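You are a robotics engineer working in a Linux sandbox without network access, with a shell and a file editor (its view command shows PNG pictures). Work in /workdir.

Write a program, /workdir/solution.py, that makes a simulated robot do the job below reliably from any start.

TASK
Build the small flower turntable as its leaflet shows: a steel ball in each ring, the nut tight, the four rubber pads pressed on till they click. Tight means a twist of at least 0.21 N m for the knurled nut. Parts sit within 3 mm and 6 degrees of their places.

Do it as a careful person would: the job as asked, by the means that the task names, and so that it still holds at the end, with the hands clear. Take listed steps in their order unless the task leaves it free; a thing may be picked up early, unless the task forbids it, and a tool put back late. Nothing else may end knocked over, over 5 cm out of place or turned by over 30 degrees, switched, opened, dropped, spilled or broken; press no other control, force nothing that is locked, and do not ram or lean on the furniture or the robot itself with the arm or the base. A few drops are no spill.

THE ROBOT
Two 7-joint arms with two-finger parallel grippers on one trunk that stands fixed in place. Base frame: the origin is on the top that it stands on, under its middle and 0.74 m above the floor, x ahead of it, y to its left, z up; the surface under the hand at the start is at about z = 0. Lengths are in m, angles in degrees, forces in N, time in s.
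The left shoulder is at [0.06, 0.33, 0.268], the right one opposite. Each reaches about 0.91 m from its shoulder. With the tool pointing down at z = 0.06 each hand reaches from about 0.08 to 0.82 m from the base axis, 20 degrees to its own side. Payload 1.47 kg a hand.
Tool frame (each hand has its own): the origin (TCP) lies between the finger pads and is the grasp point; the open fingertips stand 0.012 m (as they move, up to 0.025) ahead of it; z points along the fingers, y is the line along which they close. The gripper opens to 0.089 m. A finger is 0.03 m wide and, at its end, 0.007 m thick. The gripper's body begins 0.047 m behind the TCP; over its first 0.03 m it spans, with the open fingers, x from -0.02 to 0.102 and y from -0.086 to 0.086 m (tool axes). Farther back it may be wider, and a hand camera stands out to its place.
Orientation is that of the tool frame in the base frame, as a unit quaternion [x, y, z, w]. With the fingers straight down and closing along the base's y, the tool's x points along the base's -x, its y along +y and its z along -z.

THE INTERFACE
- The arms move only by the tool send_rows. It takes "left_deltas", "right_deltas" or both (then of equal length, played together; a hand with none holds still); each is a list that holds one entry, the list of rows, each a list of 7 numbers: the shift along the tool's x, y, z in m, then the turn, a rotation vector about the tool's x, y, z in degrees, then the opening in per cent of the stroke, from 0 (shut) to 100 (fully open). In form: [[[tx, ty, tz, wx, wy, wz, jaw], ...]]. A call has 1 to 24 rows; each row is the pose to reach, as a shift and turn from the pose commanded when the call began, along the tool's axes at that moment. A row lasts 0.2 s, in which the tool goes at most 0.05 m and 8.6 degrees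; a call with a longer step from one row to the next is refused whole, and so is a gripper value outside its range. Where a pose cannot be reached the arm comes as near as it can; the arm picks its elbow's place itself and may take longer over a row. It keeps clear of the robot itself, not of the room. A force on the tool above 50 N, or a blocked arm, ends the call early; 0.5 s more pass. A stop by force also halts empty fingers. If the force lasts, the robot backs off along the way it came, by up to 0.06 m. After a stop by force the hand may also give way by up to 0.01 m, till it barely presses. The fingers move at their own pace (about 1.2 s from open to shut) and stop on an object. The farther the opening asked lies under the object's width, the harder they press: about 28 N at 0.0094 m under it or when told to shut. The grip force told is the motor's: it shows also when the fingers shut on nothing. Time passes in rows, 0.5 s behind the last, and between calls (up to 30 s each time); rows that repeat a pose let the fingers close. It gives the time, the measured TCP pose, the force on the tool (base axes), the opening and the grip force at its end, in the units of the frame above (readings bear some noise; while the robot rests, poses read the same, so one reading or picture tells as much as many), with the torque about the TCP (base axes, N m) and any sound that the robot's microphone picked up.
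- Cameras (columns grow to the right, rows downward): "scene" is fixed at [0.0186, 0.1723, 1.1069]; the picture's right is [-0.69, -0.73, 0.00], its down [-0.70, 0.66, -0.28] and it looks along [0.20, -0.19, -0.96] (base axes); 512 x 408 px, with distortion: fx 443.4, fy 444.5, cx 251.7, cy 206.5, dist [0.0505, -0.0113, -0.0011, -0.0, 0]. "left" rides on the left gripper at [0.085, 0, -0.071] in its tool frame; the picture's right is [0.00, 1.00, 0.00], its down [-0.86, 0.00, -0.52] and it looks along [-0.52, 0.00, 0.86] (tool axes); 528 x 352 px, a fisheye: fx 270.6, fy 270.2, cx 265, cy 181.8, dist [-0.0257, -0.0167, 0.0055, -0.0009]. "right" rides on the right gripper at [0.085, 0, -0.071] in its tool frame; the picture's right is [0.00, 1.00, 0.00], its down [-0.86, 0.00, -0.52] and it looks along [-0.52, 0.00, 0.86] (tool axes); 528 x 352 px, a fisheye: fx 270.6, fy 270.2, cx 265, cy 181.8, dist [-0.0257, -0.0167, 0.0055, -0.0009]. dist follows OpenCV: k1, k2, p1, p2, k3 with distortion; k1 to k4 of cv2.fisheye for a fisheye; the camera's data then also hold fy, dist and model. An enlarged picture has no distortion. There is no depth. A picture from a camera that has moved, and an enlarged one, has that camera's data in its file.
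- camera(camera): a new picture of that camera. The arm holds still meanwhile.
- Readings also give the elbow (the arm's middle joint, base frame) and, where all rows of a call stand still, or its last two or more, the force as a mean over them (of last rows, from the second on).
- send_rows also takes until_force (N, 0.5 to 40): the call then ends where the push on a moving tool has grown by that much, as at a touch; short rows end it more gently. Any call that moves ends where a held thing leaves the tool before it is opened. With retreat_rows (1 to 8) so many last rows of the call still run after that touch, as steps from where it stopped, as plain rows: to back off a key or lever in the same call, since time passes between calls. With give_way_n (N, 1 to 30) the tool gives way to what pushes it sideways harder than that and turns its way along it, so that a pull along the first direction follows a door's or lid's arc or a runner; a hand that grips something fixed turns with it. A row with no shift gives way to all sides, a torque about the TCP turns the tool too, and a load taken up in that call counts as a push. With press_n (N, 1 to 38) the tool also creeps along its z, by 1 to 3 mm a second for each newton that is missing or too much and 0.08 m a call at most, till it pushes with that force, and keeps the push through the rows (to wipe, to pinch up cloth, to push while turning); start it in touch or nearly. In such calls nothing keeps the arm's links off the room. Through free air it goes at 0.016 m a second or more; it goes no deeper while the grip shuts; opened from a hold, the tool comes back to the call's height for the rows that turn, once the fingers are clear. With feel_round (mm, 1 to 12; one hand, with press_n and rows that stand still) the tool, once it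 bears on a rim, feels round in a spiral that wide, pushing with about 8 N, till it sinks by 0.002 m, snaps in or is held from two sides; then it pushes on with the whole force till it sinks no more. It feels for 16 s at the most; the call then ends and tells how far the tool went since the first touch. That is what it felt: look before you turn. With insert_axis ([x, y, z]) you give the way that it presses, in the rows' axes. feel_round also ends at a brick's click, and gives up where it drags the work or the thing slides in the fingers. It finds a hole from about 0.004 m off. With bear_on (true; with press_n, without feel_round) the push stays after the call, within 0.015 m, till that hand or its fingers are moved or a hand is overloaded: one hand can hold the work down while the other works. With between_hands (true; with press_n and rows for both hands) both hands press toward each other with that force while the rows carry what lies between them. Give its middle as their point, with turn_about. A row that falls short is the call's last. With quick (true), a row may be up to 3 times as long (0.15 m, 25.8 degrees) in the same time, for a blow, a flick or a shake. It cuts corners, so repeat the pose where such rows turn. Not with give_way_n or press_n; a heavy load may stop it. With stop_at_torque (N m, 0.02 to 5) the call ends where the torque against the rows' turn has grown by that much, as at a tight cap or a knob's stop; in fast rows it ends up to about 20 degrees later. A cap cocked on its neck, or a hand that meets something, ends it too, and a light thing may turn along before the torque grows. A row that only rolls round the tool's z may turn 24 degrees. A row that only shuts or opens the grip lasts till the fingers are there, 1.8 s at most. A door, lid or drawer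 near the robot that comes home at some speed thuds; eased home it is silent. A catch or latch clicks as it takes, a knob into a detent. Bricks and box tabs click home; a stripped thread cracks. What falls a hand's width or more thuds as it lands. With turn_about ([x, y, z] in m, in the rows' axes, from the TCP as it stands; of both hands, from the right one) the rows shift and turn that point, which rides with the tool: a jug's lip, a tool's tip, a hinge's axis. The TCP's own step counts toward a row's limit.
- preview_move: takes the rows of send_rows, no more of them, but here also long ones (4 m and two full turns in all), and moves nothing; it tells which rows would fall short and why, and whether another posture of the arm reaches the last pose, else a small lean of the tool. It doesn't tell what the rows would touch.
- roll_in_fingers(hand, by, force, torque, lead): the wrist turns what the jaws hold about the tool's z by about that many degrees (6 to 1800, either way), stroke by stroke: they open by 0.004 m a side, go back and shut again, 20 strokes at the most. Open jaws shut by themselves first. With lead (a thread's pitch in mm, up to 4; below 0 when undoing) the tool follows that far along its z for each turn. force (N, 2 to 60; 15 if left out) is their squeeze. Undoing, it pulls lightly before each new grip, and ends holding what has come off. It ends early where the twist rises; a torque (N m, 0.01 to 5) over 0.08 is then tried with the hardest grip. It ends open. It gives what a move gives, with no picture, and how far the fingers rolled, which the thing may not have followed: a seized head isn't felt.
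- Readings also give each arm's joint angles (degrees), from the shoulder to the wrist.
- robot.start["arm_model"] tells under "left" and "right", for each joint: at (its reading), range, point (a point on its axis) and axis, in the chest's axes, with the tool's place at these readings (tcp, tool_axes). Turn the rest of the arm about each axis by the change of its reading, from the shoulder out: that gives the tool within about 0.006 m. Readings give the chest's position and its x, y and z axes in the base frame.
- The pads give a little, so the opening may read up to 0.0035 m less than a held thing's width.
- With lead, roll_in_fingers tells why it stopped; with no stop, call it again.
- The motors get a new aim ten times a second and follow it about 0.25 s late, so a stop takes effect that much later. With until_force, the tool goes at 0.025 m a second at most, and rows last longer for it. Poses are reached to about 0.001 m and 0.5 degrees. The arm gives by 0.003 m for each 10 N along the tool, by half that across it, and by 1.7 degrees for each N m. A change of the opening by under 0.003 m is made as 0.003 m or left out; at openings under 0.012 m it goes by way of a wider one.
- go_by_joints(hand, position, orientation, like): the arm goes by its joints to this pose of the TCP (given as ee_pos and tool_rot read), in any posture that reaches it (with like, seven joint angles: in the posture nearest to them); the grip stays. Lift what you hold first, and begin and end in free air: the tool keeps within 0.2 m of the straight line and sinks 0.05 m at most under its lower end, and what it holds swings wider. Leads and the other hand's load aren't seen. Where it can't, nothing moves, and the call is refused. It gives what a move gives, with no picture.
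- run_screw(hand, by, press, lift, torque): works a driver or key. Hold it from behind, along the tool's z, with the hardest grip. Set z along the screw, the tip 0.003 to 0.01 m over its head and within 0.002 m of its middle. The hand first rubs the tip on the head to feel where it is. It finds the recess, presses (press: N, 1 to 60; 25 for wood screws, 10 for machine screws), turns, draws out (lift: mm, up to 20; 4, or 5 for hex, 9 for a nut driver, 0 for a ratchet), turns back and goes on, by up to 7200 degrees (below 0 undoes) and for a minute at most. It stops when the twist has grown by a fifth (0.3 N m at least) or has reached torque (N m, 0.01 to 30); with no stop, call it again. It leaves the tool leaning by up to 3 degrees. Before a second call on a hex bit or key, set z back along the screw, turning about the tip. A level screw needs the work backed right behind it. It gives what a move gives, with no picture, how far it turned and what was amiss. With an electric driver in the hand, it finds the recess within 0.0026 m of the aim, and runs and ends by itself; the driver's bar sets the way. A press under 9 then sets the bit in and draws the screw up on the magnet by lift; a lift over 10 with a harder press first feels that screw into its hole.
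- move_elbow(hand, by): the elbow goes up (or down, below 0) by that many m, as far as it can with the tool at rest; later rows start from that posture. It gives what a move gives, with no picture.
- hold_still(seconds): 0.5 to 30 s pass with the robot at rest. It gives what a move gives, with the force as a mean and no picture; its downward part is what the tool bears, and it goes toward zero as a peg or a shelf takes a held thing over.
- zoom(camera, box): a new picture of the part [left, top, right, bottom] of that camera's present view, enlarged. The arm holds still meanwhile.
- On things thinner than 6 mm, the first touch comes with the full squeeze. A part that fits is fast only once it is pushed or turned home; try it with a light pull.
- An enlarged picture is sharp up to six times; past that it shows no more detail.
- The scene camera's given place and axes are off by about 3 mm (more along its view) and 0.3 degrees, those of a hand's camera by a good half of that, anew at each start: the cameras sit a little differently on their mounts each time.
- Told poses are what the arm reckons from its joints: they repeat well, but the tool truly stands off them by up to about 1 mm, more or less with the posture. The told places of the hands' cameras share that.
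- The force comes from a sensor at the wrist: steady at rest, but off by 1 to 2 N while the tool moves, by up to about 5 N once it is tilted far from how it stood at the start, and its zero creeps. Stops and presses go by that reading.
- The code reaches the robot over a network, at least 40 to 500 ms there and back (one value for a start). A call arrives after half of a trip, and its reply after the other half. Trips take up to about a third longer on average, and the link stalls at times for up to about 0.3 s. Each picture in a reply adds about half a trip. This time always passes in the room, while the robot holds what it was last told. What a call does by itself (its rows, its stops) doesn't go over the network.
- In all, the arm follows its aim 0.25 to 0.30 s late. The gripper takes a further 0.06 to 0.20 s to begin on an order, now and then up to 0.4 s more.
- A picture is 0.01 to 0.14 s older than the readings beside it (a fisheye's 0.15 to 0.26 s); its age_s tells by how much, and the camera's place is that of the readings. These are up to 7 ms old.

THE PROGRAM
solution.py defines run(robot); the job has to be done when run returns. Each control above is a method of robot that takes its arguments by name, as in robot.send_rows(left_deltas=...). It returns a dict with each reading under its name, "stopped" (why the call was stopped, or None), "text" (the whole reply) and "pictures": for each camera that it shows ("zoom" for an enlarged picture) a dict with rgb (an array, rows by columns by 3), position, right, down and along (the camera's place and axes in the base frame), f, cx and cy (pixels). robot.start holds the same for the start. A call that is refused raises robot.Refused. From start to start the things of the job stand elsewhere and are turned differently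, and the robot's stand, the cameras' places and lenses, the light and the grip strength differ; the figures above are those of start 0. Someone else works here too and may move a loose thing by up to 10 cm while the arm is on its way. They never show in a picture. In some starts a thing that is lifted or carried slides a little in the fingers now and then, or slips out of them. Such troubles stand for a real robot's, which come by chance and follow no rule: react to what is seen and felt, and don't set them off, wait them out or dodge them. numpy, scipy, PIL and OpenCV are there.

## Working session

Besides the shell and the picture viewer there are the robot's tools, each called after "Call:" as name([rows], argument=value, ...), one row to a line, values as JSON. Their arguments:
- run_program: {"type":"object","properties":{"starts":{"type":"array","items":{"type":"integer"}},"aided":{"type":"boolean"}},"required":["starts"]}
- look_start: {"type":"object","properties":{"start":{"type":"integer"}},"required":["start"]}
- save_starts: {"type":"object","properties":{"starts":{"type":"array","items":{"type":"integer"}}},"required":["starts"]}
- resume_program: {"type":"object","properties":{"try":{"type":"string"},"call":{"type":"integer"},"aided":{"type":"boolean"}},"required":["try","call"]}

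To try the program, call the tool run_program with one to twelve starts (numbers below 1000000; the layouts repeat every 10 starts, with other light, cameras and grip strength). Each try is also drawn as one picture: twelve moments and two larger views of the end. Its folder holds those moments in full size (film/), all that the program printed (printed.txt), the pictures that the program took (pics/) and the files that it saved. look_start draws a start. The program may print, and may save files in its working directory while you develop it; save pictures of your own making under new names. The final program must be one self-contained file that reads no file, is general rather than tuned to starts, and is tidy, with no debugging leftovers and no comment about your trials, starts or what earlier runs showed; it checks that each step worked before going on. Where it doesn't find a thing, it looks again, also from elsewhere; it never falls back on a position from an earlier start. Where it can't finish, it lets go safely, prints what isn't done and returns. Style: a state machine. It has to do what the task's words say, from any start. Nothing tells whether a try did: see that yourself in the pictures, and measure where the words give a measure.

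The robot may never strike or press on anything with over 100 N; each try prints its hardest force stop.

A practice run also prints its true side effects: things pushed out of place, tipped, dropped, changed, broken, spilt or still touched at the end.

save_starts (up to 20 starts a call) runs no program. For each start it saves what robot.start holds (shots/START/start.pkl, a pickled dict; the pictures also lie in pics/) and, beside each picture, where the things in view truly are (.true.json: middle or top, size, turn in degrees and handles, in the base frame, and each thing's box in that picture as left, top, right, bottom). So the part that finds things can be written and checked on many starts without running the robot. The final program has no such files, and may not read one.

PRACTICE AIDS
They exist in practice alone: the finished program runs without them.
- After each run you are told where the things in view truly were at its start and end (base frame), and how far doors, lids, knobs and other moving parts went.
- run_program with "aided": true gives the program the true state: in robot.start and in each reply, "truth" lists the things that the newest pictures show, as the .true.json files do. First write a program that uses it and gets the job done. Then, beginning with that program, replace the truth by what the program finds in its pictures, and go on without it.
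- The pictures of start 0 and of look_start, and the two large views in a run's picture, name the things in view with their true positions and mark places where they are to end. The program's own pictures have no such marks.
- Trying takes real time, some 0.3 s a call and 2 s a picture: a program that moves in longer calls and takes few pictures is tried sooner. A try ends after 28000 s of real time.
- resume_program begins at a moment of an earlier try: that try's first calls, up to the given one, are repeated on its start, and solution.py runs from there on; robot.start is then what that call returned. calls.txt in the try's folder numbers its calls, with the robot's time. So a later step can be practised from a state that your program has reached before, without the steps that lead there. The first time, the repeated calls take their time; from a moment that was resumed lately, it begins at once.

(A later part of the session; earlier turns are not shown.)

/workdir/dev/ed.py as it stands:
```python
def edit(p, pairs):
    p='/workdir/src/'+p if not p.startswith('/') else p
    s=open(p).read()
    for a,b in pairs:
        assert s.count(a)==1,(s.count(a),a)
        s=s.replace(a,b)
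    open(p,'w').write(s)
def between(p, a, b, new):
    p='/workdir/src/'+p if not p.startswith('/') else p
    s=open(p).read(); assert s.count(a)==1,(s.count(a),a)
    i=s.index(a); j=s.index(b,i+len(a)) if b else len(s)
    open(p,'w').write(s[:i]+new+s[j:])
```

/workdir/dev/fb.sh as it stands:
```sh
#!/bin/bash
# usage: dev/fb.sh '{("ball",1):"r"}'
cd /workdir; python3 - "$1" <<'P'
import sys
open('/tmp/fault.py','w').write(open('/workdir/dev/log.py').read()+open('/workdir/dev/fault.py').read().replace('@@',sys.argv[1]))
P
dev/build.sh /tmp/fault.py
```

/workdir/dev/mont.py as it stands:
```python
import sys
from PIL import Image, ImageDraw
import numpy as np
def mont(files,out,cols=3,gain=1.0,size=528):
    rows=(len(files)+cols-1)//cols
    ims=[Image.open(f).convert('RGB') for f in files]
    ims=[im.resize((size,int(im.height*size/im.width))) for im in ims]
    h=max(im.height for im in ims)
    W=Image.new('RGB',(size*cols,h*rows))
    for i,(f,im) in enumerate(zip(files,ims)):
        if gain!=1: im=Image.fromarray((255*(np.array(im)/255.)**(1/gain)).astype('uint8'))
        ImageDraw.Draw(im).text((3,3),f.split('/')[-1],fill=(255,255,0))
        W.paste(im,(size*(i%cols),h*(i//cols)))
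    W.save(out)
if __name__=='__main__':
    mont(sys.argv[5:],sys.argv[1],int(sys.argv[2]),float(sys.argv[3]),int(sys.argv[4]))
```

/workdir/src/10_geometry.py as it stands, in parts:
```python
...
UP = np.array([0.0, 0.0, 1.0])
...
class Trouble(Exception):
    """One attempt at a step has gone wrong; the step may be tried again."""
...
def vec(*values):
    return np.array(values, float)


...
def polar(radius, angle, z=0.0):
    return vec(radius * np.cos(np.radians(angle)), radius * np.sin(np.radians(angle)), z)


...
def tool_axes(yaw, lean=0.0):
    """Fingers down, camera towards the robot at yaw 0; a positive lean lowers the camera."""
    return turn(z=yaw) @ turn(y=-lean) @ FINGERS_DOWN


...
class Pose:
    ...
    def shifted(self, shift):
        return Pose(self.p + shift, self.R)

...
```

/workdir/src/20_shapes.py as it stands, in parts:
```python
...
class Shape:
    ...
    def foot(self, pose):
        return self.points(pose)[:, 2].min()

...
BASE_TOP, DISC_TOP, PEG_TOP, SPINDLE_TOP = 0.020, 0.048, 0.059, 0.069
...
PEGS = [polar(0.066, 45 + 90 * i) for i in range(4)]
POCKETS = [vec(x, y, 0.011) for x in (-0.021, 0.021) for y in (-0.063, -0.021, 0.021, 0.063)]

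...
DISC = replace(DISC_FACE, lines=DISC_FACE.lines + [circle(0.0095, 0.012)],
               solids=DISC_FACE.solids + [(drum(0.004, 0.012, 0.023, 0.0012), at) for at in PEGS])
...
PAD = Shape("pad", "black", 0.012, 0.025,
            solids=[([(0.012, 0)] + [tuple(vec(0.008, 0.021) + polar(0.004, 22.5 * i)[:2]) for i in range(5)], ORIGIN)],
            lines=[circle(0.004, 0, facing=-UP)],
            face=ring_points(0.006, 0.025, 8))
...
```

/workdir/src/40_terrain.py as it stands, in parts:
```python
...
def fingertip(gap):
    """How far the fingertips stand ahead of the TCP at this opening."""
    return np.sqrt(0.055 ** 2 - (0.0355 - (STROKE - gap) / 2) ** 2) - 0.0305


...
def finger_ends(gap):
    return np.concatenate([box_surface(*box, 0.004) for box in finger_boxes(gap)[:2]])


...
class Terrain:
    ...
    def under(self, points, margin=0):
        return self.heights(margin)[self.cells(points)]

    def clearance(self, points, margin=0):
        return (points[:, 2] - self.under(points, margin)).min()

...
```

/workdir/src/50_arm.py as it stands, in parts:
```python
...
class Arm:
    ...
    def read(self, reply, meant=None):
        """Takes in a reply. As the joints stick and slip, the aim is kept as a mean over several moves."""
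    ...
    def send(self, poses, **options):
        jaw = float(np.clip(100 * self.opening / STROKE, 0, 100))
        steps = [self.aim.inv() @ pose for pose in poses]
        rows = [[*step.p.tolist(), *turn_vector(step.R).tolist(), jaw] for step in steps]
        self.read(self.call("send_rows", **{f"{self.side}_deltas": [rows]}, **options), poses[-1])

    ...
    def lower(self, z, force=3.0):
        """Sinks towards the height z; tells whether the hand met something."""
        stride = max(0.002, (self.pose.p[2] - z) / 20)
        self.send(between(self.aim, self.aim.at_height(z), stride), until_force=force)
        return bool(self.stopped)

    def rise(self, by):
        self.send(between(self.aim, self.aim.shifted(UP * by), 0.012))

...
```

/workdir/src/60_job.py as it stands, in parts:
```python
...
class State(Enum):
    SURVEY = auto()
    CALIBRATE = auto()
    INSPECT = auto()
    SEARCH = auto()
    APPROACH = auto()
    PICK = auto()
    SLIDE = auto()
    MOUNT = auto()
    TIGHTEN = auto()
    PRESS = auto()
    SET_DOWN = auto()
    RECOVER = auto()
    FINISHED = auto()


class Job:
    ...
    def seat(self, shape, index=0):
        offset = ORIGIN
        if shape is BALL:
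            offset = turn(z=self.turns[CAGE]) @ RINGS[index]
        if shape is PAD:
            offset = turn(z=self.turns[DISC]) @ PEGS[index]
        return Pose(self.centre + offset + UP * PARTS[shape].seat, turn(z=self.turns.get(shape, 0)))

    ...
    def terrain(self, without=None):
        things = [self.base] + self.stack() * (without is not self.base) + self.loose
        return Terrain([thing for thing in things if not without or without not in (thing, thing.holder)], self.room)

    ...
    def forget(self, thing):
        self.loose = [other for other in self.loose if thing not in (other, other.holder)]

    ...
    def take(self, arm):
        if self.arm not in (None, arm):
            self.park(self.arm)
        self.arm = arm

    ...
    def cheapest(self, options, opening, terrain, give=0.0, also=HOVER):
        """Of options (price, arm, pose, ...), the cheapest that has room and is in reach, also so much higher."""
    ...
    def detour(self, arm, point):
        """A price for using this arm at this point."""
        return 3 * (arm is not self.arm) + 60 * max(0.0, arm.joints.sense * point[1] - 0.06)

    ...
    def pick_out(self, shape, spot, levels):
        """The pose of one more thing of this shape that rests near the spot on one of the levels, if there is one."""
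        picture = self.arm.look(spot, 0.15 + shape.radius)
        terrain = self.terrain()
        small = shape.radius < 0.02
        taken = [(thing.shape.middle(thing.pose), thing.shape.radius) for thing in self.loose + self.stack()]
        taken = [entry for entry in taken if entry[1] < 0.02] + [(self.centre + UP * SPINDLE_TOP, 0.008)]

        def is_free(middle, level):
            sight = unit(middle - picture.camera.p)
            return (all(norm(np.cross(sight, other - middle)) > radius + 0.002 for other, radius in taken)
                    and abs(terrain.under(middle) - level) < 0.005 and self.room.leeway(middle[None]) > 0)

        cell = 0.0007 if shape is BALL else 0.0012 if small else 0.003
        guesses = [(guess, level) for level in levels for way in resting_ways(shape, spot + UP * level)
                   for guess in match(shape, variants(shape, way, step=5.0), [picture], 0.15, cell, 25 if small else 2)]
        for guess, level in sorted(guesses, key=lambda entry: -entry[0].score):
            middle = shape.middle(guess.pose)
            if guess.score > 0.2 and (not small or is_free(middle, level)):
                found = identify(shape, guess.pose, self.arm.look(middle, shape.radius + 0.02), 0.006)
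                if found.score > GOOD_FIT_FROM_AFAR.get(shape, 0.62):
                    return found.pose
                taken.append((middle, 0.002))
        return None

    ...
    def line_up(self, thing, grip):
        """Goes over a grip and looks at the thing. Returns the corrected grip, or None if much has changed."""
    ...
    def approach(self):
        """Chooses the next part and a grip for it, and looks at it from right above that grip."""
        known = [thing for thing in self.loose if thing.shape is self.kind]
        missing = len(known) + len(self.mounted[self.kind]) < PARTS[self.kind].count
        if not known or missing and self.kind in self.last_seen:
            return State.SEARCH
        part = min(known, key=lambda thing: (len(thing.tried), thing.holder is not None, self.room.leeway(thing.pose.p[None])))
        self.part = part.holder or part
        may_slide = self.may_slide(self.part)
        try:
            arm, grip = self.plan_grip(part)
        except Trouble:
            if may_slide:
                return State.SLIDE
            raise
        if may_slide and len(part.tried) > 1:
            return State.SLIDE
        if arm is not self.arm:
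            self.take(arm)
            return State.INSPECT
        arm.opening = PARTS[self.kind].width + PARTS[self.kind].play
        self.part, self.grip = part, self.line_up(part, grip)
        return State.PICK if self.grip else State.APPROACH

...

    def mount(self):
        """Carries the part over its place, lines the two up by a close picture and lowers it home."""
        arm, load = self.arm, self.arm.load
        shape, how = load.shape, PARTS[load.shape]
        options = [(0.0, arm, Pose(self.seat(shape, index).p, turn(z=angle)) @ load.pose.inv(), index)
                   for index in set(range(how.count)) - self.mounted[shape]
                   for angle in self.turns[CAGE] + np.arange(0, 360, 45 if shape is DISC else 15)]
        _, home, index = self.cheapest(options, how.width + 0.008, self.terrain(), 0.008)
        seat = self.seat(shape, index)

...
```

View /workdir/runs/032_start23/film.png

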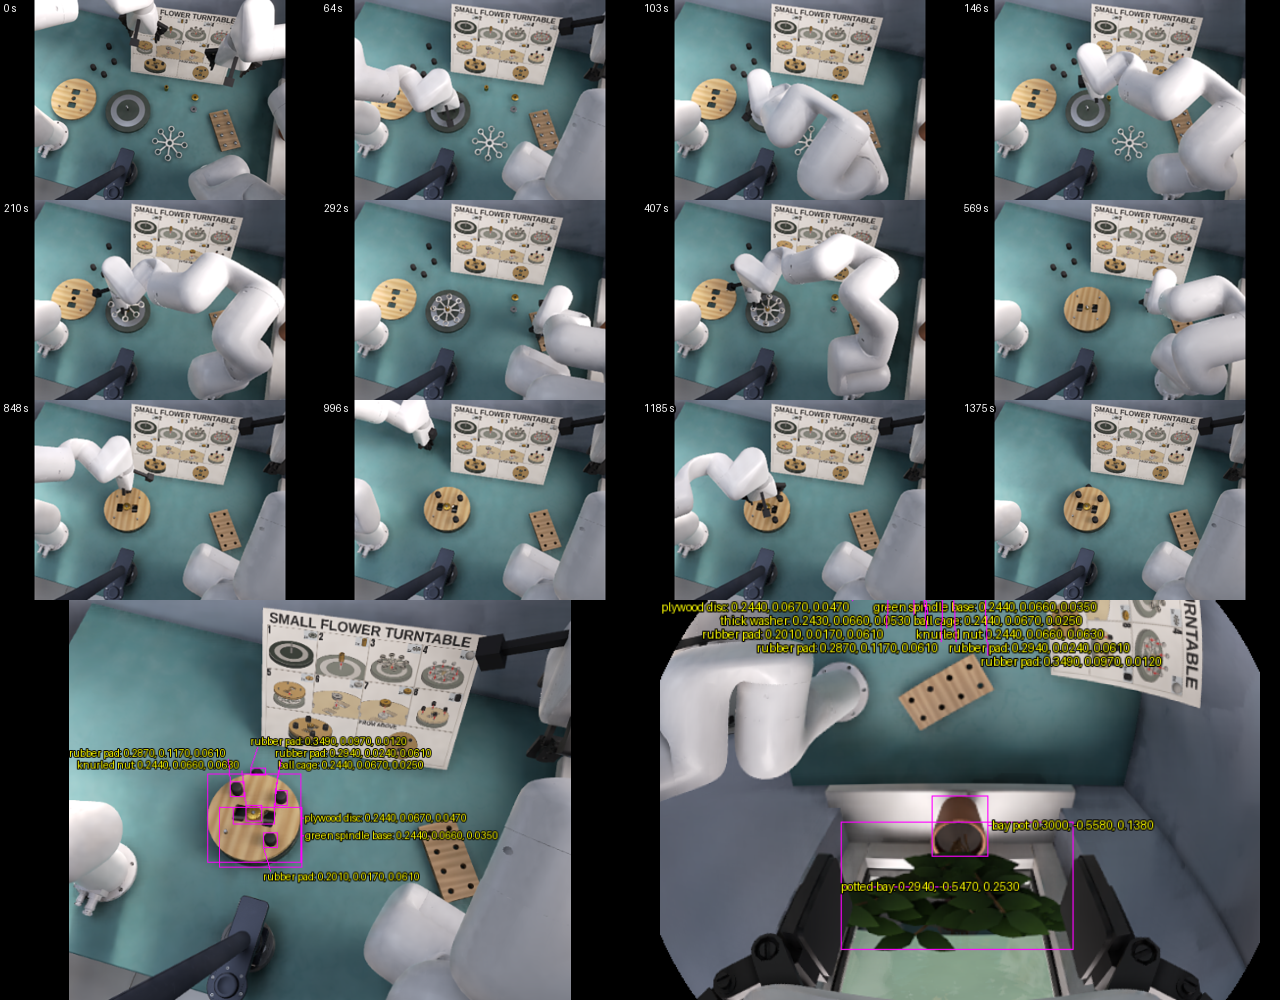

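```bash
cd /workdir; cat /tmp/slips.py | head -30; python3 /tmp/slips.py | tail -40; cat dev/fault.py; cat dev/sim.py
```

```text
import glob,re
n=0
for f in sorted(glob.glob('/workdir/runs/*/log.txt')):
    L=open(f).read().splitlines(); n+=1
    for i,l in enumerate(L):
        if l.startswith('!!') and ('slipped' in l or 'shifted' in l) and not any('FAULT' in m for m in L[max(0,i-3):i]):
            calls=[m for m in L[:i] if re.match(r'\s+\d+\.\d [lr] ',m)]
            j=max(k for k in range(i) if L[k].startswith('== pick'))
            seq=[m for m in L[j:i] if re.match(r'\s+\d+\.\d [lr] ',m)]
            k=max(k for k,m in enumerate(seq) if ' n=1 ' in m and k<len(seq)-1) if len(seq)>1 else 0
            print(f.split('/')[3],l[3:50])
            for m in seq[-3:]: print('     ',re.sub(r' F=.*out=\S+','',m)[:150])
print(n)
         180.1 l send_ n=1  p=[242.5  12.6  82.6] gap=32.9  
         181.5 l send_ n=18 {'until_force': 4.0} p=[242.6  12.4  79.7] gap=32.9 stopped in row 4 (left hand): TOUCH; the commanded pose now lies on the row'
         191.1 l send_ n=2 {'press_n': 8, 'feel_round': 2} p=[240.9  15.7  54.1] gap=21.1 stopped in row 2 (left hand): the held thing left the tool; the co
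027_start22 MOUNT: the disc slipped out of the fingers.
         814.4 l send_ n=1  p=[240.4 140.9  26.3] gap=36.0  
         815.4 l send_ n=2  p=[239.3 140.4  42.3] gap=36.0  
         817.0 l send_ n=12  p=[262.4  80.3  82.9] gap=25.7 stopped in row 5 (left hand): the held thing left the tool; the commanded pose is now the  
028_start34 MOUNT: the washer slipped out of the fingers.
         513.6 r send_ n=1  p=[ 444.  -232.4   26.5] gap=27.9  
         514.8 r send_ n=2  p=[ 443.7 -232.5   42.3] gap=27.9  
         516.8 r send_ n=12  p=[ 411.9 -151.7   92.4] gap=17.3 stopped in row 6 (right hand): the held thing left the tool; the commanded pose is now the 
030_start29 MOUNT: the disc slipped out of the fingers.
         482.2 r send_ n=1  p=[249.  289.   26.6] gap=36.0  
         483.2 r send_ n=2  p=[248.6 288.4  42.6] gap=36.0  
         485.3 r send_ n=13  p=[248.4 189.1 103.2] gap=25.2 stopped in row 7 (right hand): the held thing left the tool; the commanded pose is now the 
031_start20 PICK: the bush slipped out of the fingers.
         134.3 r send_ n=1  p=[425.3   5.4  37.1] gap=32.0  
         135.8 r send_ n=1  p=[425.4   5.3  36.9] gap=17.9  
         137.3 r send_ n=2  p=[426.4   5.1  53.7] gap=8.3 stopped in row 2 (right hand): the held thing left the tool; the commanded pose is now the 
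031_start20 PICK: the cage slipped out of the fingers.
         244.4 l send_ n=1  p=[ 258.6 -102.3   31.2] gap=41.9  
         245.9 l send_ n=1  p=[ 258.4 -103.1   31.8] gap=32.8  
         247.0 l send_ n=2  p=[ 258.7 -102.4   47.3] gap=22.7 stopped in row 2 (left hand): the held thing left the tool; the commanded pose is now the  
032_start23 MOUNT: the cage slipped out of the fingers.
         209.2 r send_ n=12  p=[244.3  66.1 111. ] gap=34.1  
         210.2 r send_ n=1  p=[244.2  65.8 111.1] gap=34.1  
         211.4 r send_ n=1  p=[244.8  64.9 109.9] gap=24.0 stopped in row 1 (right hand): the held thing left the tool; the commanded pose is now the 
032_start25 SET_DOWN: the bush slipped out of the fingers.
         172.7 r send_ n=1  p=[ 450.  -154.6   29.7] gap=16.9  
         173.8 r send_ n=2  p=[ 449.5 -154.7   46. ] gap=16.9  
         177.0 r send_ n=15  p=[ 451.7 -211.6   68.6] gap=8.3 stopped in row 12 (right hand): the held thing left the tool; the commanded pose is now th 
032_start25 MOUNT: the bush slipped out of the fingers.
         246.7 r send_ n=1  p=[ 439.9 -224.    37.1] gap=16.9  
         247.8 r send_ n=2  p=[ 439.7 -223.8   53.8] gap=16.9  
         250.5 r send_ n=12  p=[372.2 -57.1 129.7] gap=7.9 stopped in row 11 (right hand): the held thing left the tool; the commanded pose is now th 
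032_start31 MOUNT: the cage slipped out of the fingers.
         218.6 l send_ n=1  p=[ 204.1 -203.5   30.8] gap=32.7  
         219.6 l send_ n=2  p=[ 203.6 -203.5   47. ] gap=32.7  
         221.4 l send_ n=13  p=[ 219.5 -114.1   66.2] gap=23.1 stopped in row 6 (left hand): the held thing left the tool; the commanded pose is now the  
45


# ---- development: drops parts on purpose
import random as _random
FAULTS = @@
_rng = [None]; _count = {}
_travel, _follow = Arm.travel, Arm.follow
def _f_travel(self, goal, terrain):
    self.fault = None
    if self.load:
        name = self.load.shape.name
        n = _count[name] = _count.get(name, 0) + 1
        if _rng[0] is None: _rng[0] = _random.Random(str(self.robot.start["left_ee_pos"]) + str(FAULTS))
        share = FAULTS.get((name, n))
        self.fault = _rng[0].random() if share == "r" else share
    return _travel(self, goal, terrain)
def _f_follow(self, path):
    share, self.fault = getattr(self, "fault", None), None
    if share is None: return _follow(self, path)
    k = min(len(path), max(1, int(share * len(path)) + 2))
    if k > 24: _follow(self, path[:k - 24])
    poses = path[max(0, k - 24):k]
    steps = [self.aim.inv() @ pose for pose in poses]
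    rows = [[*s.p.tolist(), *turn_vector(s.R).tolist(), float(np.clip(100 * (self.opening if i < len(steps) - 3 else self.load_width + 0.012) / STROKE, 0, 100))] for i, s in enumerate(steps)]
    load, self.load = self.load, None
    self.read(self.call("send_rows", **{f"{self.side}_deltas": [rows]}), poses[-1])
    print(f"FAULT {load.shape.name} share {share:.2f} at {(self.pose @ load.pose).p * 1000} t={_T[0]}")
    self.load = load
    self.send([self.aim])
Arm.travel, Arm.follow = _f_travel, _f_follow
# kinematic harness: tests planning only.  usage: sim.py first last [mode]
exec(open('/workdir/dev/v.py').read())
import traceback, collections
SURVEYS={}
for f in sorted(glob.glob('/workdir/runs/*/survey[23][0-9].pkl')):
    SURVEYS[int(f.split('start')[1].split('/')[0])%10]=f
SHAPES={s.name:s for s in (BUSH,CAGE,DISC,TRAY,NUT,WASHER,PAD,BALL)}
class Robot:
    class Refused(Exception): pass
    def __init__(s,layout): s.start=load(f'/workdir/shots/{17 if layout==7 else layout}/start.pkl')
def reply(arm,pose,q,gap,stopped=None,heard=None):
    k=arm.side
    return {k+'_ee_pos':pose.p.tolist(),k+'_tool_rot':Rotation.from_matrix(pose.R).as_quat().tolist(),k+'_finger_gap':gap,k+'_joint angles':q.tolist(),'stopped':stopped,'heard':heard}
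def fake_call(arm,control,**k):
    job=arm.job; J=arm.joints; gap=arm.opening
    if arm.load: gap=arm.load_width
    elif sys._getframe(3).f_code.co_name=='close_on': gap=sys._getframe(3).f_locals['width']
    job.stat['calls']+=1
    if control=='hold_still': return {}
    if control=='go_by_joints':
        q=vec(*k['like']); return reply(arm,Pose(vec(*k['position']),Rotation.from_quat(k['orientation']).as_matrix()),q,gap)
    if control=='roll_in_fingers':
        return reply(arm,arm.pose.shifted(-UP*0.007),arm.angles,0.042,'torque asked for')
    rows=k[arm.side+'_deltas'][0]; q=arm.angles; pose=arm.aim; assert 0<len(rows)<=24,len(rows)
    poses=[arm.aim@Pose(vec(*r[:3]),turn(*r[3:6])) for r in rows]
    for a,b in zip([pose]+poses,poses): assert norm(a.p-b.p)<=0.05 and norm(turn_vector(b.R@a.R.T))<=8.6
    stopped=None
    if 'until_force' in k and poses[-1].p[2]<pose.p[2]-0.002:
        f=sys._getframe(3); name=f.f_code.co_name; z=sys._getframe(2).f_locals['z']
        back={'calibrate':0.005,'insert':0.003,'press':0.004 if k['until_force']<5 else 0.018,'set_down':0.008}.get(name)
        if name=='pick' and z<f.f_locals['grip'].p[2]-1e-6: back=0.004
        if back: poses=between(pose,poses[-1].shifted(UP*back),0.005); stopped='touch'
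    lim=J.limits; J.limits=lim+np.outer((7,7,7,1.5,7,7,5),(-1,1))
    for p in poses:
        n=J.solve(p,q)
        if n is None: job.notes.append(f'IK {arm.side} {sys._getframe(3).f_code.co_name} {p.p} {q.round()}'); stopped='blocked'; break
        q,pose=n,p
        job.stat['out']=max(job.stat['out'],J.outreach(q)-J.elbow_room)
    J.limits=lim
    return reply(arm,pose,q,gap,stopped,'snap')
Arm.call=fake_call
class FakePicture:
    def sees(s,p): return np.ones(len(p),bool)
Arm.look=lambda *a: FakePicture()
def fit(shape,pose,*a,**k): return Fit(Pose(pose.p.copy(),pose.R),1.0,Pose(ORIGIN))
locate=identify=fit
def sits_at(shape,pose,pic,doubt=False):
    job=CUR[0]
    if shape is BALL and pose.p[2]<0.015: return not any(norm(pose.p-job.tray_pose()@POCKETS[i])<0.01 for i in job.taken)
    return any(norm(job.seat(shape,i).p-pose.p)<0.002 for i in job.mounted[shape])
CUR=[None]
class SimJob(Job):
    def __init__(s,layout,seed,mode):
        Job.__init__(s,Robot(layout)); s.notes=[]; s.stat=collections.Counter(out=-1); s.taken=set(); CUR[0]=s
        for a in s.arms: a.job=s
        s.layout,s.rng,s.mode=layout,np.random.default_rng(seed),mode
    def tray_pose(s): return next(t.pose for t in s.loose if t.shape is TRAY)
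    def forget(s,thing):
        if thing.holder: s.taken.add(int(np.argmin(norm(thing.holder.pose@POCKETS-thing.pose.p))))
        Job.forget(s,thing)
    def survey(s):
        s.take(None)
        if s.base: return State.CALIBRATE
        d=load(SURVEYS[s.layout]); s.room=Room(d['heights'],d['walls']); s.base=Thing(BASE,Pose(d['centre']))
        for n,p,R in d['loose']: s.add(SHAPES[n],Pose(p,R))
        for arm,wall in zip(s.arms,s.room.walls):
            arm.joints.elbow_room=max(0.45,abs(wall)-0.035)
            k=arm.joints.sense; arm.pose=arm.aim=Pose(vec(0.30,-0.33*k,0.52),tool_axes(-90*k)); arm.angles=arm.joints.solve(arm.pose)
        s.what=''
        if s.mode!='none':
            things=[t for t in s.loose if t.shape is not BALL]+[s.base]*2
            for _ in range(300):
                t=things[s.rng.integers(len(things))]
                if s.mode not in ('move',t.shape.name): continue
                sh=polar(s.rng.uniform(0.07,0.1),s.rng.uniform(0,360)); pts=t.pose@np.r_[t.shape.edges(UP)[0],t.shape.face]+sh
                if s.terrain(t).under(pts,0.012).max()==0 and s.room.leeway(pts)>0.0 and t.pose.p[0]+sh[0]>0.1:
                    s.relocate(t,t.pose.shifted(sh)); s.what=f'{t.shape.name}->{t.pose.p[:2].round(3)}'; break
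        return State.CALIBRATE
    def slide(s):
        s.notes.append(f'slide {s.part.shape.name} {s.space(s.part):.3f}'); r=Job.slide(s); s.notes[-1]+=f'>{s.space(s.part):.3f}'; return r
_p=print
def one(seed,mode):
    global print
    L=sorted(SURVEYS)[seed%len(SURVEYS)]; job=SimJob(L,seed,mode); t=time.time()
    print=lambda m: job.notes.append(f'[{job.kind.name}] {m}')
    try: job.run()
    except Exception: job.notes.append(traceback.format_exc()[-400:])
    print=_p
    notes=[f'{n}x{c}' if c>1 else n for n,c in collections.Counter(job.notes).items() if 'is built' not in n]
    print(seed,f'L{L}',job.what,'OK' if not job.undone() else 'FAIL',f"{time.time()-t:.0f}s out{job.stat['out']:.3f}",'; '.join(n[:110] if 'Error' not in n else n for n in notes[:5] if 'Not done' not in n),flush=True)
    return job
if sys.argv[0].endswith('sim.py'):
    for seed in range(int(sys.argv[1]),int(sys.argv[2])): one(seed,sys.argv[3])
```

```bash
cd /workdir; python3 /tmp/slips.py | grep "^0" | awk '{print $1, $4}' | awk '{a[$1]=a[$1]" "$2} END{for(k in a) print k, a[k]}' | sort | tr '\n' ';'; echo; grep -h "isn't where\|has been moved" runs/02[0-8]*/printed.txt runs/033*/printed.txt | sort | uniq -c
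```

```text
020_start24  nut;023_start22  washer;024_start29  washer;026_start21  cage;027_start22  disc;028_start34  washer;030_start29  disc;031_start20  bush cage;032_start23  cage;032_start25  bush bush;032_start31  cage;
      2 The bush isn't where it was; looking for it.
      2 The disc isn't where it was; looking for it.
      1 The nut isn't where it was; looking for it.
     12 The pad isn't where it was; looking for it.
```

```bash
cd /workdir; cat > /tmp/e.py <<'E'
exec(open('/workdir/dev/ed.py').read())
edit('20_shapes.py',[("POCKETS = [","SLOTS = [vec(0, y, 0.012) for y in (-0.0305, 0.0305)]\nPOCKETS = [")])
edit('60_job.py',[
("""        taken = [entry for entry in taken if entry[1] < 0.02] + [(self.centre + UP * SPINDLE_TOP, 0.008)]
""","""        taken = [entry for entry in taken if entry[1] < 0.02] + [(self.centre + UP * SPINDLE_TOP, 0.008)]
        if shape is PAD:
            taken += [(self.seat(DISC) @ slot, 0.02) for slot in SLOTS]     # a dark slot looks like a lying pad
"""),
("    SLIDE = auto()\n","    SLIDE = auto()\n    NUDGE = auto()\n"),
("""            if may_slide:
                return State.SLIDE
            raise
""","""            if may_slide:
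                return State.SLIDE
            if self.part.shape.radius < 0.02:
                return State.NUDGE
            raise
"""),
("""    def mount(self):
""","""    def nudge(self):
        \"\"\"Pushes a small part that leaves no room for a grip out into the open, with the shut fingertips.\"\"\"
        part, shape = self.part, self.part.shape
        middle, ground = shape.middle(part.pose), shape.foot(part.pose)
        others, tips = self.terrain(part), finger_ends(0.0)
        self.tries += 1
        options = []
        for angle, length, aside in itertools.product(range(0, 360, 15), (0.03, 0.06), (0, -0.005, 0.005, -0.01, 0.01)):
            shift = polar(length + 0.015, angle)
            place = middle + polar(length, angle)
            if abs(others.under(place, 0.012) - ground) > 0.004:
                continue
            behind = middle + polar(0.03, angle + 180) + polar(aside, angle + 90)
            price = 400 * abs(aside) + 20 * length + sum(4 for margin in (0.02, 0.03) if others.under(place, margin) > ground + 0.004)
            for yaw in (angle - 90, angle + 90):
                start = Pose(vec(*behind[:2], ground + 0.003 + fingertip(0.0)), tool_axes(yaw))
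                if all(others.clearance(start @ tips + shift * share, 0.002) > 0 for share in np.linspace(0, 1, 6)):
                    options += [(price + self.detour(arm, middle), arm, start, shift) for arm in self.arms]
        arm, start, shift = self.cheapest(options, 0.0, self.terrain())
        self.take(arm)
        arm.opening = 0.0
        start = self.line_up(part, start)
        if start:
            if arm.lower(start.p[2]) and arm.pose.p[2] > start.p[2] + 0.003:
                raise Trouble(f"the fingers didn't get down beside the {shape.name}")
            arm.send(between(arm.aim, arm.aim.shifted(shift), 0.004), until_force=5)
            self.forget(part)
            self.last_seen[shape] = arm.pose.p
            arm.rise(0.05)
        return State.APPROACH

    def mount(self):
""")])
E
python3 /tmp/e.py; dev/fb.sh '{("cage",1):"r",("disc",1):"r"}'
```

```text
1781 solution.py
```

Call:
run_program(starts=[30,31,33,34])

```text
start 30: the program ran to its end; ended at 356 s after 182 calls; force stops 0; side effects: none; picture: runs/034_start30/film.png
truly, at the start (base frame, m): green spindle base middle [0.258, 0.118, 0.035], turned -81.0 degrees; brass bush middle [0.428, 0.004, 0.015], turned -106.0 degrees; ball cage middle [0.259, -0.103, 0.005], turned -79.0 degrees; steel ball middle [0.149, -0.256, 0.019], turned -95.0 degrees; steel ball middle [0.191, -0.26, 0.019], turned -95.0 degrees; steel ball middle [0.233, -0.263, 0.019], turned -95.0 degrees; steel ball middle [0.275, -0.267, 0.019], turned -95.0 degrees; steel ball middle [0.146, -0.298, 0.019], turned -95.0 degrees; steel ball middle [0.188, -0.302, 0.019], turned -95.0 degrees; steel ball middle [0.229, -0.305, 0.019], turned -95.0 degrees; steel ball middle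 [0.271, -0.309, 0.019], turned -95.0 degrees; plywood disc middle [0.265, 0.382, 0.012], turned -100.0 degrees; thick washer middle [0.422, -0.065, 0.004], turned -100.0 degrees; knurled nut middle [0.429, -0.149, 0.006], turned -58.0 degrees; rubber pad middle [0.402, 0.201, 0.013], turned -77.0 degrees; rubber pad middle [0.446, 0.329, 0.013], turned -95.0 degrees
truly, at the end (base frame, m): green spindle base middle [0.258, 0.118, 0.035], turned -81.0 degrees; brass bush middle [0.259, 0.118, 0.035], turned -127.0 degrees; ball cage middle [0.261, 0.069, 0.025], turned -68.0 degrees; steel ball middle [0.149, -0.256, 0.019], turned -95.0 degrees; steel ball middle [0.191, -0.26, 0.019], turned -95.0 degrees; steel ball middle [0.233, -0.263, 0.019], turned -95.0 degrees; steel ball middle [0.275, -0.267, 0.019], turned -95.0 degrees; steel ball middle [0.146, -0.298, 0.019], turned -95.0 degrees; steel ball middle [0.188, -0.302, 0.019], turned -95.0 degrees; steel ball middle [0.229, -0.305, 0.019], turned -95.0 degrees; steel ball middle [0.271, -0.309, 0.019], turned -95.0 degrees; plywood disc middle [0.265, 0.382, 0.012], turned -100.0 degrees; thick washer middle [0.422, -0.065, 0.004], turned -100.0 degrees; knurled nut middle [0.429, -0.149, 0.006], turned -58.0 degrees; rubber pad middle [0.402, 0.201, 0.013], turned -77.0 degrees; rubber pad middle [0.446, 0.329, 0.013], turned -95.0 degrees
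FAULT cage share 0.97 at [257.23 118.18  78.04] t=161.6
MOUNT: the cage slipped out of the fingers.
APPROACH: there is no room or reach for the hand.
APPROACH: there is no room or reach for the hand.
APPROACH: there is no room or reach for the hand.
APPROACH: there is no room or reach for the hand.
APPROACH: there is no room or reach for the hand.
APPROACH: there is no room or reach for the hand.
APPROACH: there is no room or reach for the hand.
APPROACH: there is no room or reach for the hand.
APPROACH: there is no room or reach for the hand.
APPROACH: there is no room or reach for the hand.
Not done: cage (1 to go), ball (8 to go), disc (1 to go), washer (1 to go), nut (1 to go), pad (4 to go), tightening the nut, pressing the pads home.

start 31: the program ran to its end; ended at 378 s after 189 calls; force stops 0; side effects: none; picture: runs/034_start31/film.png
truly, at the start (base frame, m): green spindle base middle [0.243, 0.013, 0.035], turned -86.0 degrees; brass bush middle [0.4, -0.14, 0.015], turned -107.0 degrees; ball cage middle [0.204, -0.203, 0.005], turned -87.0 degrees; steel ball middle [0.243, -0.326, 0.019], turned -118.0 degrees; steel ball middle [0.281, -0.346, 0.019], turned -118.0 degrees; steel ball middle [0.318, -0.365, 0.019], turned -118.0 degrees; steel ball middle [0.355, -0.384, 0.019], turned -118.0 degrees; steel ball middle [0.224, -0.363, 0.019], turned -118.0 degrees; steel ball middle [0.261, -0.383, 0.019], turned -118.0 degrees; steel ball middle [0.298, -0.402, 0.019], turned -118.0 degrees; steel ball middle [0.336, -0.422, 0.019], turned -118.0 degrees; plywood disc middle [0.23, 0.264, 0.012], turned -93.0 degrees; thick washer middle [0.329, -0.164, 0.004], turned -106.0 degrees; knurled nut middle [0.437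, -0.228, 0.006], turned -65.0 degrees; rubber pad middle [0.385, 0.173, 0.013], turned -68.0 degrees; rubber pad middle [0.402, 0.236, 0.013], turned -91.0 degrees
truly, at the end (base frame, m): green spindle base middle [0.243, 0.013, 0.035], turned -86.0 degrees; brass bush middle [0.243, 0.013, 0.035], turned 8.0 degrees; ball cage middle [0.235, -0.047, 0.025], turned -74.0 degrees; steel ball middle [0.243, -0.326, 0.019], turned -118.0 degrees; steel ball middle [0.281, -0.346, 0.019], turned -118.0 degrees; plywood disc middle [0.23, 0.264, 0.012], turned -93.0 degrees; thick washer middle [0.329, -0.164, 0.004], turned -106.0 degrees; knurled nut middle [0.437, -0.228, 0.006], turned -65.0 degrees; rubber pad middle [0.385, 0.173, 0.013], turned -68.0 degrees; rubber pad middle [0.402, 0.236, 0.013], turned -91.0 degrees; rubber pad middle [0.362, 0.309, 0.013], turned -81.0 degrees; rubber pad middle [0.406, 0.346, 0.013], turned -101.0 degrees; potted bay middle [0.294, -0.597, 0.253], turned 0.0 degrees
FAULT cage share 0.90 at [243.62  14.22  79.58] t=177.2
MOUNT: the cage slipped out of the fingers.
APPROACH: there is no room or reach for the hand.
APPROACH: there is no room or reach for the hand.
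APPROACH: there is no room or reach for the hand.
APPROACH: there is no room or reach for the hand.
APPROACH: there is no room or reach for the hand.
APPROACH: there is no room or reach for the hand.
APPROACH: there is no room or reach for the hand.
APPROACH: there is no room or reach for the hand.
APPROACH: there is no room or reach for the hand.
APPROACH: there is no room or reach for the hand.
Not done: cage (1 to go), ball (8 to go), disc (1 to go), washer (1 to go), nut (1 to go), pad (4 to go), tightening the nut, pressing the pads home.

start 33: the program ran to its end; ended at 1007 s after 484 calls; force stops 0; side effects: none; picture: runs/034_start33/film.png
truly, at the start (base frame, m): green spindle base middle [0.244, 0.066, 0.035], turned -98.0 degrees; brass bush middle [0.389, -0.062, 0.015], turned -69.0 degrees; ball cage middle [0.159, -0.139, 0.005], turned -82.0 degrees; steel ball middle [0.209, -0.354, 0.019], turned -61.0 degrees; steel ball middle [0.245, -0.334, 0.019], turned -61.0 degrees; steel ball middle [0.282, -0.313, 0.019], turned -61.0 degrees; steel ball middle [0.319, -0.293, 0.019], turned -61.0 degrees; steel ball middle [0.229, -0.391, 0.019], turned -61.0 degrees; steel ball middle [0.266, -0.371, 0.019], turned -61.0 degrees; steel ball middle [0.302, -0.35, 0.019], turned -61.0 degrees; steel ball middle [0.339, -0.33, 0.019], turned -61.0 degrees; plywood disc middle [0.234, 0.31, 0.012], turned -85.0 degrees; thick washer middle [0.329, -0.2, 0.004], turned -79.0 degrees; knurled nut middle [0.383, -0.193, 0.006], turned -65.0 degrees; rubber pad middle [0.454, 0.203, 0.013], turned -66.0 degrees; rubber pad middle [0.379, 0.225, 0.013], turned -126.0 degrees
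truly, at the end (base frame, m): green spindle base middle [0.243, 0.066, 0.035], turned -98.0 degrees; brass bush middle [0.244, 0.066, 0.035], turned -26.0 degrees; ball cage middle [0.245, 0.067, 0.025], turned -74.0 degrees; plywood disc middle [0.244, 0.066, 0.047], turned -163.0 degrees; thick washer middle [0.244, 0.067, 0.053], turned -34.0 degrees; knurled nut middle [0.243, 0.066, 0.063], turned -48.0 degrees; rubber pad middle [0.213, 0.008, 0.061], turned -108.0 degrees; rubber pad middle [0.275, 0.125, 0.061], turned -149.0 degrees; rubber pad middle [0.186, 0.097, 0.061], turned -150.0 degrees; rubber pad middle [0.303, 0.036, 0.061], turned -84.0 degrees; potted bay middle [0.294, -0.547, 0.253], turned 0.0 degrees; bay pot middle [0.3, -0.558, 0.138], turned 0.0 degrees
FAULT cage share 0.49 at [207.87 -19.45  82.14] t=160.9
MOUNT: the cage slipped out of the fingers.
FAULT disc share 0.42 at [266.45 208.17  56.35] t=520.5
MOUNT: the disc slipped out of the fingers.
The turntable is built.

start 34: the program ran to its end; ended at 1204 s after 660 calls; force stops 0; side effects: none; picture: runs/034_start34/film.png
truly, at the start (base frame, m): green spindle base middle [0.372, -0.048, 0.035], turned -85.0 degrees; brass bush middle [0.415, -0.186, 0.015], turned -83.0 degrees; ball cage middle [0.31, -0.25, 0.005], turned -90.0 degrees; steel ball middle [0.184, -0.368, 0.019], turned -93.0 degrees; steel ball middle [0.226, -0.37, 0.019], turned -93.0 degrees; steel ball middle [0.268, -0.372, 0.019], turned -93.0 degrees; steel ball middle [0.31, -0.374, 0.019], turned -93.0 degrees; steel ball middle [0.182, -0.41, 0.019], turned -93.0 degrees; steel ball middle [0.224, -0.412, 0.019], turned -93.0 degrees; steel ball middle [0.266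, -0.414, 0.019], turned -93.0 degrees; steel ball middle [0.308, -0.416, 0.019], turned -93.0 degrees; plywood disc middle [0.268, 0.209, 0.012], turned -85.0 degrees; thick washer middle [0.445, -0.231, 0.004], turned -74.0 degrees; knurled nut middle [0.45, -0.287, 0.006], turned -112.0 degrees; rubber pad middle [0.423, 0.135, 0.013], turned -79.0 degrees; rubber pad middle [0.415, 0.199, 0.013], turned -103.0 degrees
truly, at the end (base frame, m): green spindle base middle [0.372, -0.048, 0.035], turned -85.0 degrees; brass bush middle [0.372, -0.048, 0.035], turned 100.0 degrees; ball cage middle [0.372, -0.047, 0.025], turned -41.0 degrees; steel ball middle [0.377, -0.108, 0.028], turned -39.0 degrees; steel ball middle [0.417, -0.086, 0.028], turned -46.0 degrees; steel ball middle [0.433, -0.043, 0.028], turned 55.0 degrees; steel ball middle [0.333, -0.092, 0.028], turned -39.0 degrees; plywood disc middle [0.338, 0.025, 0.048], turned -94.0 degrees; thick washer middle [0.445, -0.231, 0.004], turned -74.0 degrees; knurled nut middle [0.45, -0.287, 0.006], turned -112.0 degrees; rubber pad middle [0.423, 0.135, 0.013], turned -79.0 degrees; rubber pad middle [0.415, 0.199, 0.013], turned -103.0 degrees; rubber pad middle [0.468, 0.118, 0.013], turned -91.0 degrees; rubber pad middle [0.446, 0.268, 0.013], turned -57.0 degrees; potted bay middle [0.344, -0.647, 0.253], turned 0.0 degrees
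FAULT cage share 0.57 at [ 351.52 -113.42   83.55] t=195.9
MOUNT: the cage slipped out of the fingers.
MOUNT: the cage slipped out of the fingers.
PICK: the fingers didn't close on the cage.
The cage isn't where it was; looking for it.
PICK: the fingers didn't close on the cage.
MOUNT: the cage slipped out of the fingers.
The cage isn't where it was; looking for it.
FAULT disc share 0.76 at [364.38 -30.63  79.86] t=836.6
MOUNT: the disc slipped out of the fingers.
SEARCH: the ball is nowhere to be seen.
INSPECT: a ball isn't in its place.
INSPECT: the base is nowhere to be seen.
The ball isn't where it was; looking for it.
The ball isn't where it was; looking for it.
The ball isn't where it was; looking for it.
The ball isn't where it was; looking for it.
The ball isn't where it was; looking for it.
The ball isn't where it was; looking for it.
SEARCH: the ball is nowhere to be seen.
Not done: ball (4 to go), disc (1 to go), washer (1 to go), nut (1 to go), pad (4 to go), tightening the nut, pressing the pads home.
```

```bash
cd /workdir; for r in 034_start30 034_start31 034_start34; do echo $r; grep -n "FAULT" runs/$r/log.txt | cut -c1-100; done; a=$(grep -n "FAULT" runs/034_start30/log.txt | head -1 | cut -d: -f1); sed -n "$a,$((a+32))p" runs/034_start30/log.txt | grep -E "fit#|==|!!" | cut -c1-130;  a=$(grep -n "FAULT disc" runs/034_start34/log.txt | head -1 | cut -d: -f1); sed -n "$a,$((a+30))p" runs/034_start34/log.txt | cut -c1-130
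```

```text
034_start30
109:!! FAULT cage share 0.97 at [257.23 118.18  78.04] t=161.6
034_start31
118:!! FAULT cage share 0.90 at [243.62  14.22  79.58] t=177.2
034_start34
110:!! FAULT cage share 0.57 at [ 351.52 -113.42   83.55] t=195.9
744:!! FAULT disc share 0.76 at [364.38 -30.63  79.86] t=836.6
!! FAULT cage share 0.97 at [257.23 118.18  78.04] t=161.6
!! MOUNT: the cage slipped out of the fingers.
== recover cage t=163.1
== calibrate cage t=165.6
== inspect cage t=165.6
    fit#19 base score 0.81 at [258.66 117.48   0.26] moved [ 0.34 -0.18 -0.02] yaw 0.0 tilt 0.0
    fit#20 cage score 0.17 at [258.14 115.86  20.28] moved [-0.52  0.38  0.01] yaw -18.7 tilt 0.0
    fit#21 cage score 0.15 at [254.86 113.21  20.24] moved [ 0.21 -0.27 -0.03] yaw 4.2 tilt 0.0
    fit#22 cage score 0.15 at [254.86 113.21  20.24] moved [ 0.21 -0.27 -0.03] yaw 4.2 tilt 0.0
    fit#23 cage score 0.17 at [258.56 117.6   20.28] moved [-0.1   0.12  0.01] yaw 0.4 tilt 0.0
    fit#24 cage score 0.17 at [258.55 117.59  20.32] moved [-0.1   0.12  0.05] yaw 0.4 tilt 0.0
== approach cage t=166.7
== search cage t=166.7
    fit#25 cage score 0.39 at [262.19  64.35   0.2 ] moved [-0.31  0.25  0.2 ] yaw 21.9 tilt 0.0
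    fit#26 cage score 0.21 at [255.14  65.62   0.46] moved [ 0.64 -0.48  0.46] yaw 16.1 tilt 0.0
    fit#27 cage score 0.17 at [256.35  58.09   0.08] moved [-0.15 -0.01  0.08] yaw 26.0 tilt 0.0
    fit#28 cage score 0.39 at [262.15  64.33   0.22] moved [1.65 0.23 0.22] yaw 21.9 tilt 0.0
    fit#29 cage score 0.93 at [261.98  68.23  20.22] moved [-0.21  3.88 20.03] yaw 21.9 tilt 0.3
== approach cage t=176.8
!! APPROACH: there is no room or reach for the hand.
== recover cage t=176.8
== calibrate cage t=176.8
== inspect cage t=176.8
    fit#30 base score 0.77 at [258.5  117.83   0.56] moved [-0.15  0.35  0.29] yaw 0.0 tilt 0.0
    fit#31 cage score 0.21 at [261.1  116.07  20.22] moved [ 0.59  0.24 -0.05] yaw 23.6 tilt 0.0
!! FAULT disc share 0.76 at [364.38 -30.63  79.86] t=836.6
   838.0 l send_ n=1  p=[364.9 -30.7 107.4] gap=25.5 F=[1.1, 2.0, 3.5] sw=-28 q4,7=[126, -28] out=0.371  
!! MOUNT: the disc slipped out of the fingers.
== recover disc t=838.0
   839.9 l send_ n=1  p=[364.5 -30.6 107.8] gap=33.7 F=[0.5, -0.1, -0.5] sw=-28 q4,7=[126, -28] out=0.372  
   841.2 l send_ n=3  p=[363.6 -31.1 137.7] gap=33.7 F=[0.7, 0.1, -0.8] sw=-30 q4,7=[124, -31] out=0.376  
== calibrate disc t=841.2
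== inspect disc t=841.2
   842.7 l send_ n=3  p=[371.  -49.4 160.4] gap=33.7 F=[0.6, -0.3, -0.5] sw=-30 q4,7=[118, -33] out=0.371  
    fit#146 base score 0.56 at [371.3  -48.79   1.3 ] moved [ 0.35  0.18 -0.06] yaw 0.0 tilt 0.0
    fit#147 base score 0.16 at [372.67 -56.65   1.49] moved [-0.28  0.33  0.13] yaw 0.0 tilt 0.0
    fit#148 base score 0.18 at [377.68 -50.89   1.42] moved [-1.27  0.08  0.05] yaw 0.0 tilt 0.0
    fit#149 base score 0.56 at [371.3  -48.79   1.3 ] moved [ 0.35  0.18 -0.06] yaw 0.0 tilt 0.0
    fit#150 cage score 0.58 at [372.18 -48.09  21.27] moved [ 0.88  0.7  -0.1 ] yaw 3.9 tilt 0.0
    fit#151 cage score 0.24 at [367.44 -52.91  21.42] moved [ 0.14 -0.12  0.05] yaw 8.3 tilt 0.0
    fit#152 cage score 0.24 at [367.44 -52.91  21.42] moved [ 0.14 -0.12  0.05] yaw 8.3 tilt 0.0
    fit#153 cage score 0.58 at [372.18 -48.09  21.27] moved [ 0.88  0.7  -0.1 ] yaw 3.9 tilt 0.0
    glint 0.85 at [431.16 -44.7   21.36]
    fit#154 ball score 0.69 at [432.92 -44.61  21.45] moved [-0.34  0.08  0.09] yaw 0.0 tilt 0.0
    glint 0.85 at [432.92 -44.61  21.45]
    fit#155 ball score 0.80 at [431.55 -42.9   21.  ] moved [ 0.39 -0.3  -0.36] yaw 0.0 tilt 0.0
    glint 0.85 at [431.55 -42.9   21.  ]
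    glint 0.03 at [410.74  -3.57  21.36]
    glint 0.03 at [367.21  11.07  21.36]
    glint 0.03 at [326.08  -9.36  21.36]
    glint 0.84 at [311.44 -52.89  21.36]
    fit#156 ball score 0.53 at [312.14 -55.66  21.35] moved [ 0.69  0.73 -0.01] yaw 0.0 tilt 0.0
    glint 0.83 at [312.14 -55.66  21.35]
    fit#157 ball score 0.42 at [313.55 -58.59  21.  ] moved [ 0.    1.29 -0.36] yaw 0.0 tilt 0.0
    fit#158 ball score 0.46 at [310.92 -59.33  21.34] moved [ 0.18 -0.14 -0.02] yaw 0.0 tilt 0.0
    fit#159 ball score 0.40 at [311.71 -52.89  21.31] moved [ 0.27  0.   -0.05] yaw 0.0 tilt 0.0
```

```bash
cd /workdir; python3 dev/mont.py /tmp/m.png 3 1.2 420 runs/034_start30/f029_cage.jpg runs/034_start30/f030_base.jpg $(ls runs/034_start31/f0*_base.jpg | tail -1) runs/034_start34/f146_base.jpg $(ls runs/034_start34/f*_base.jpg | tail -1) $(ls runs/034_start34/film/* | tail -3 | head -1)
```

```text
(no output)
```

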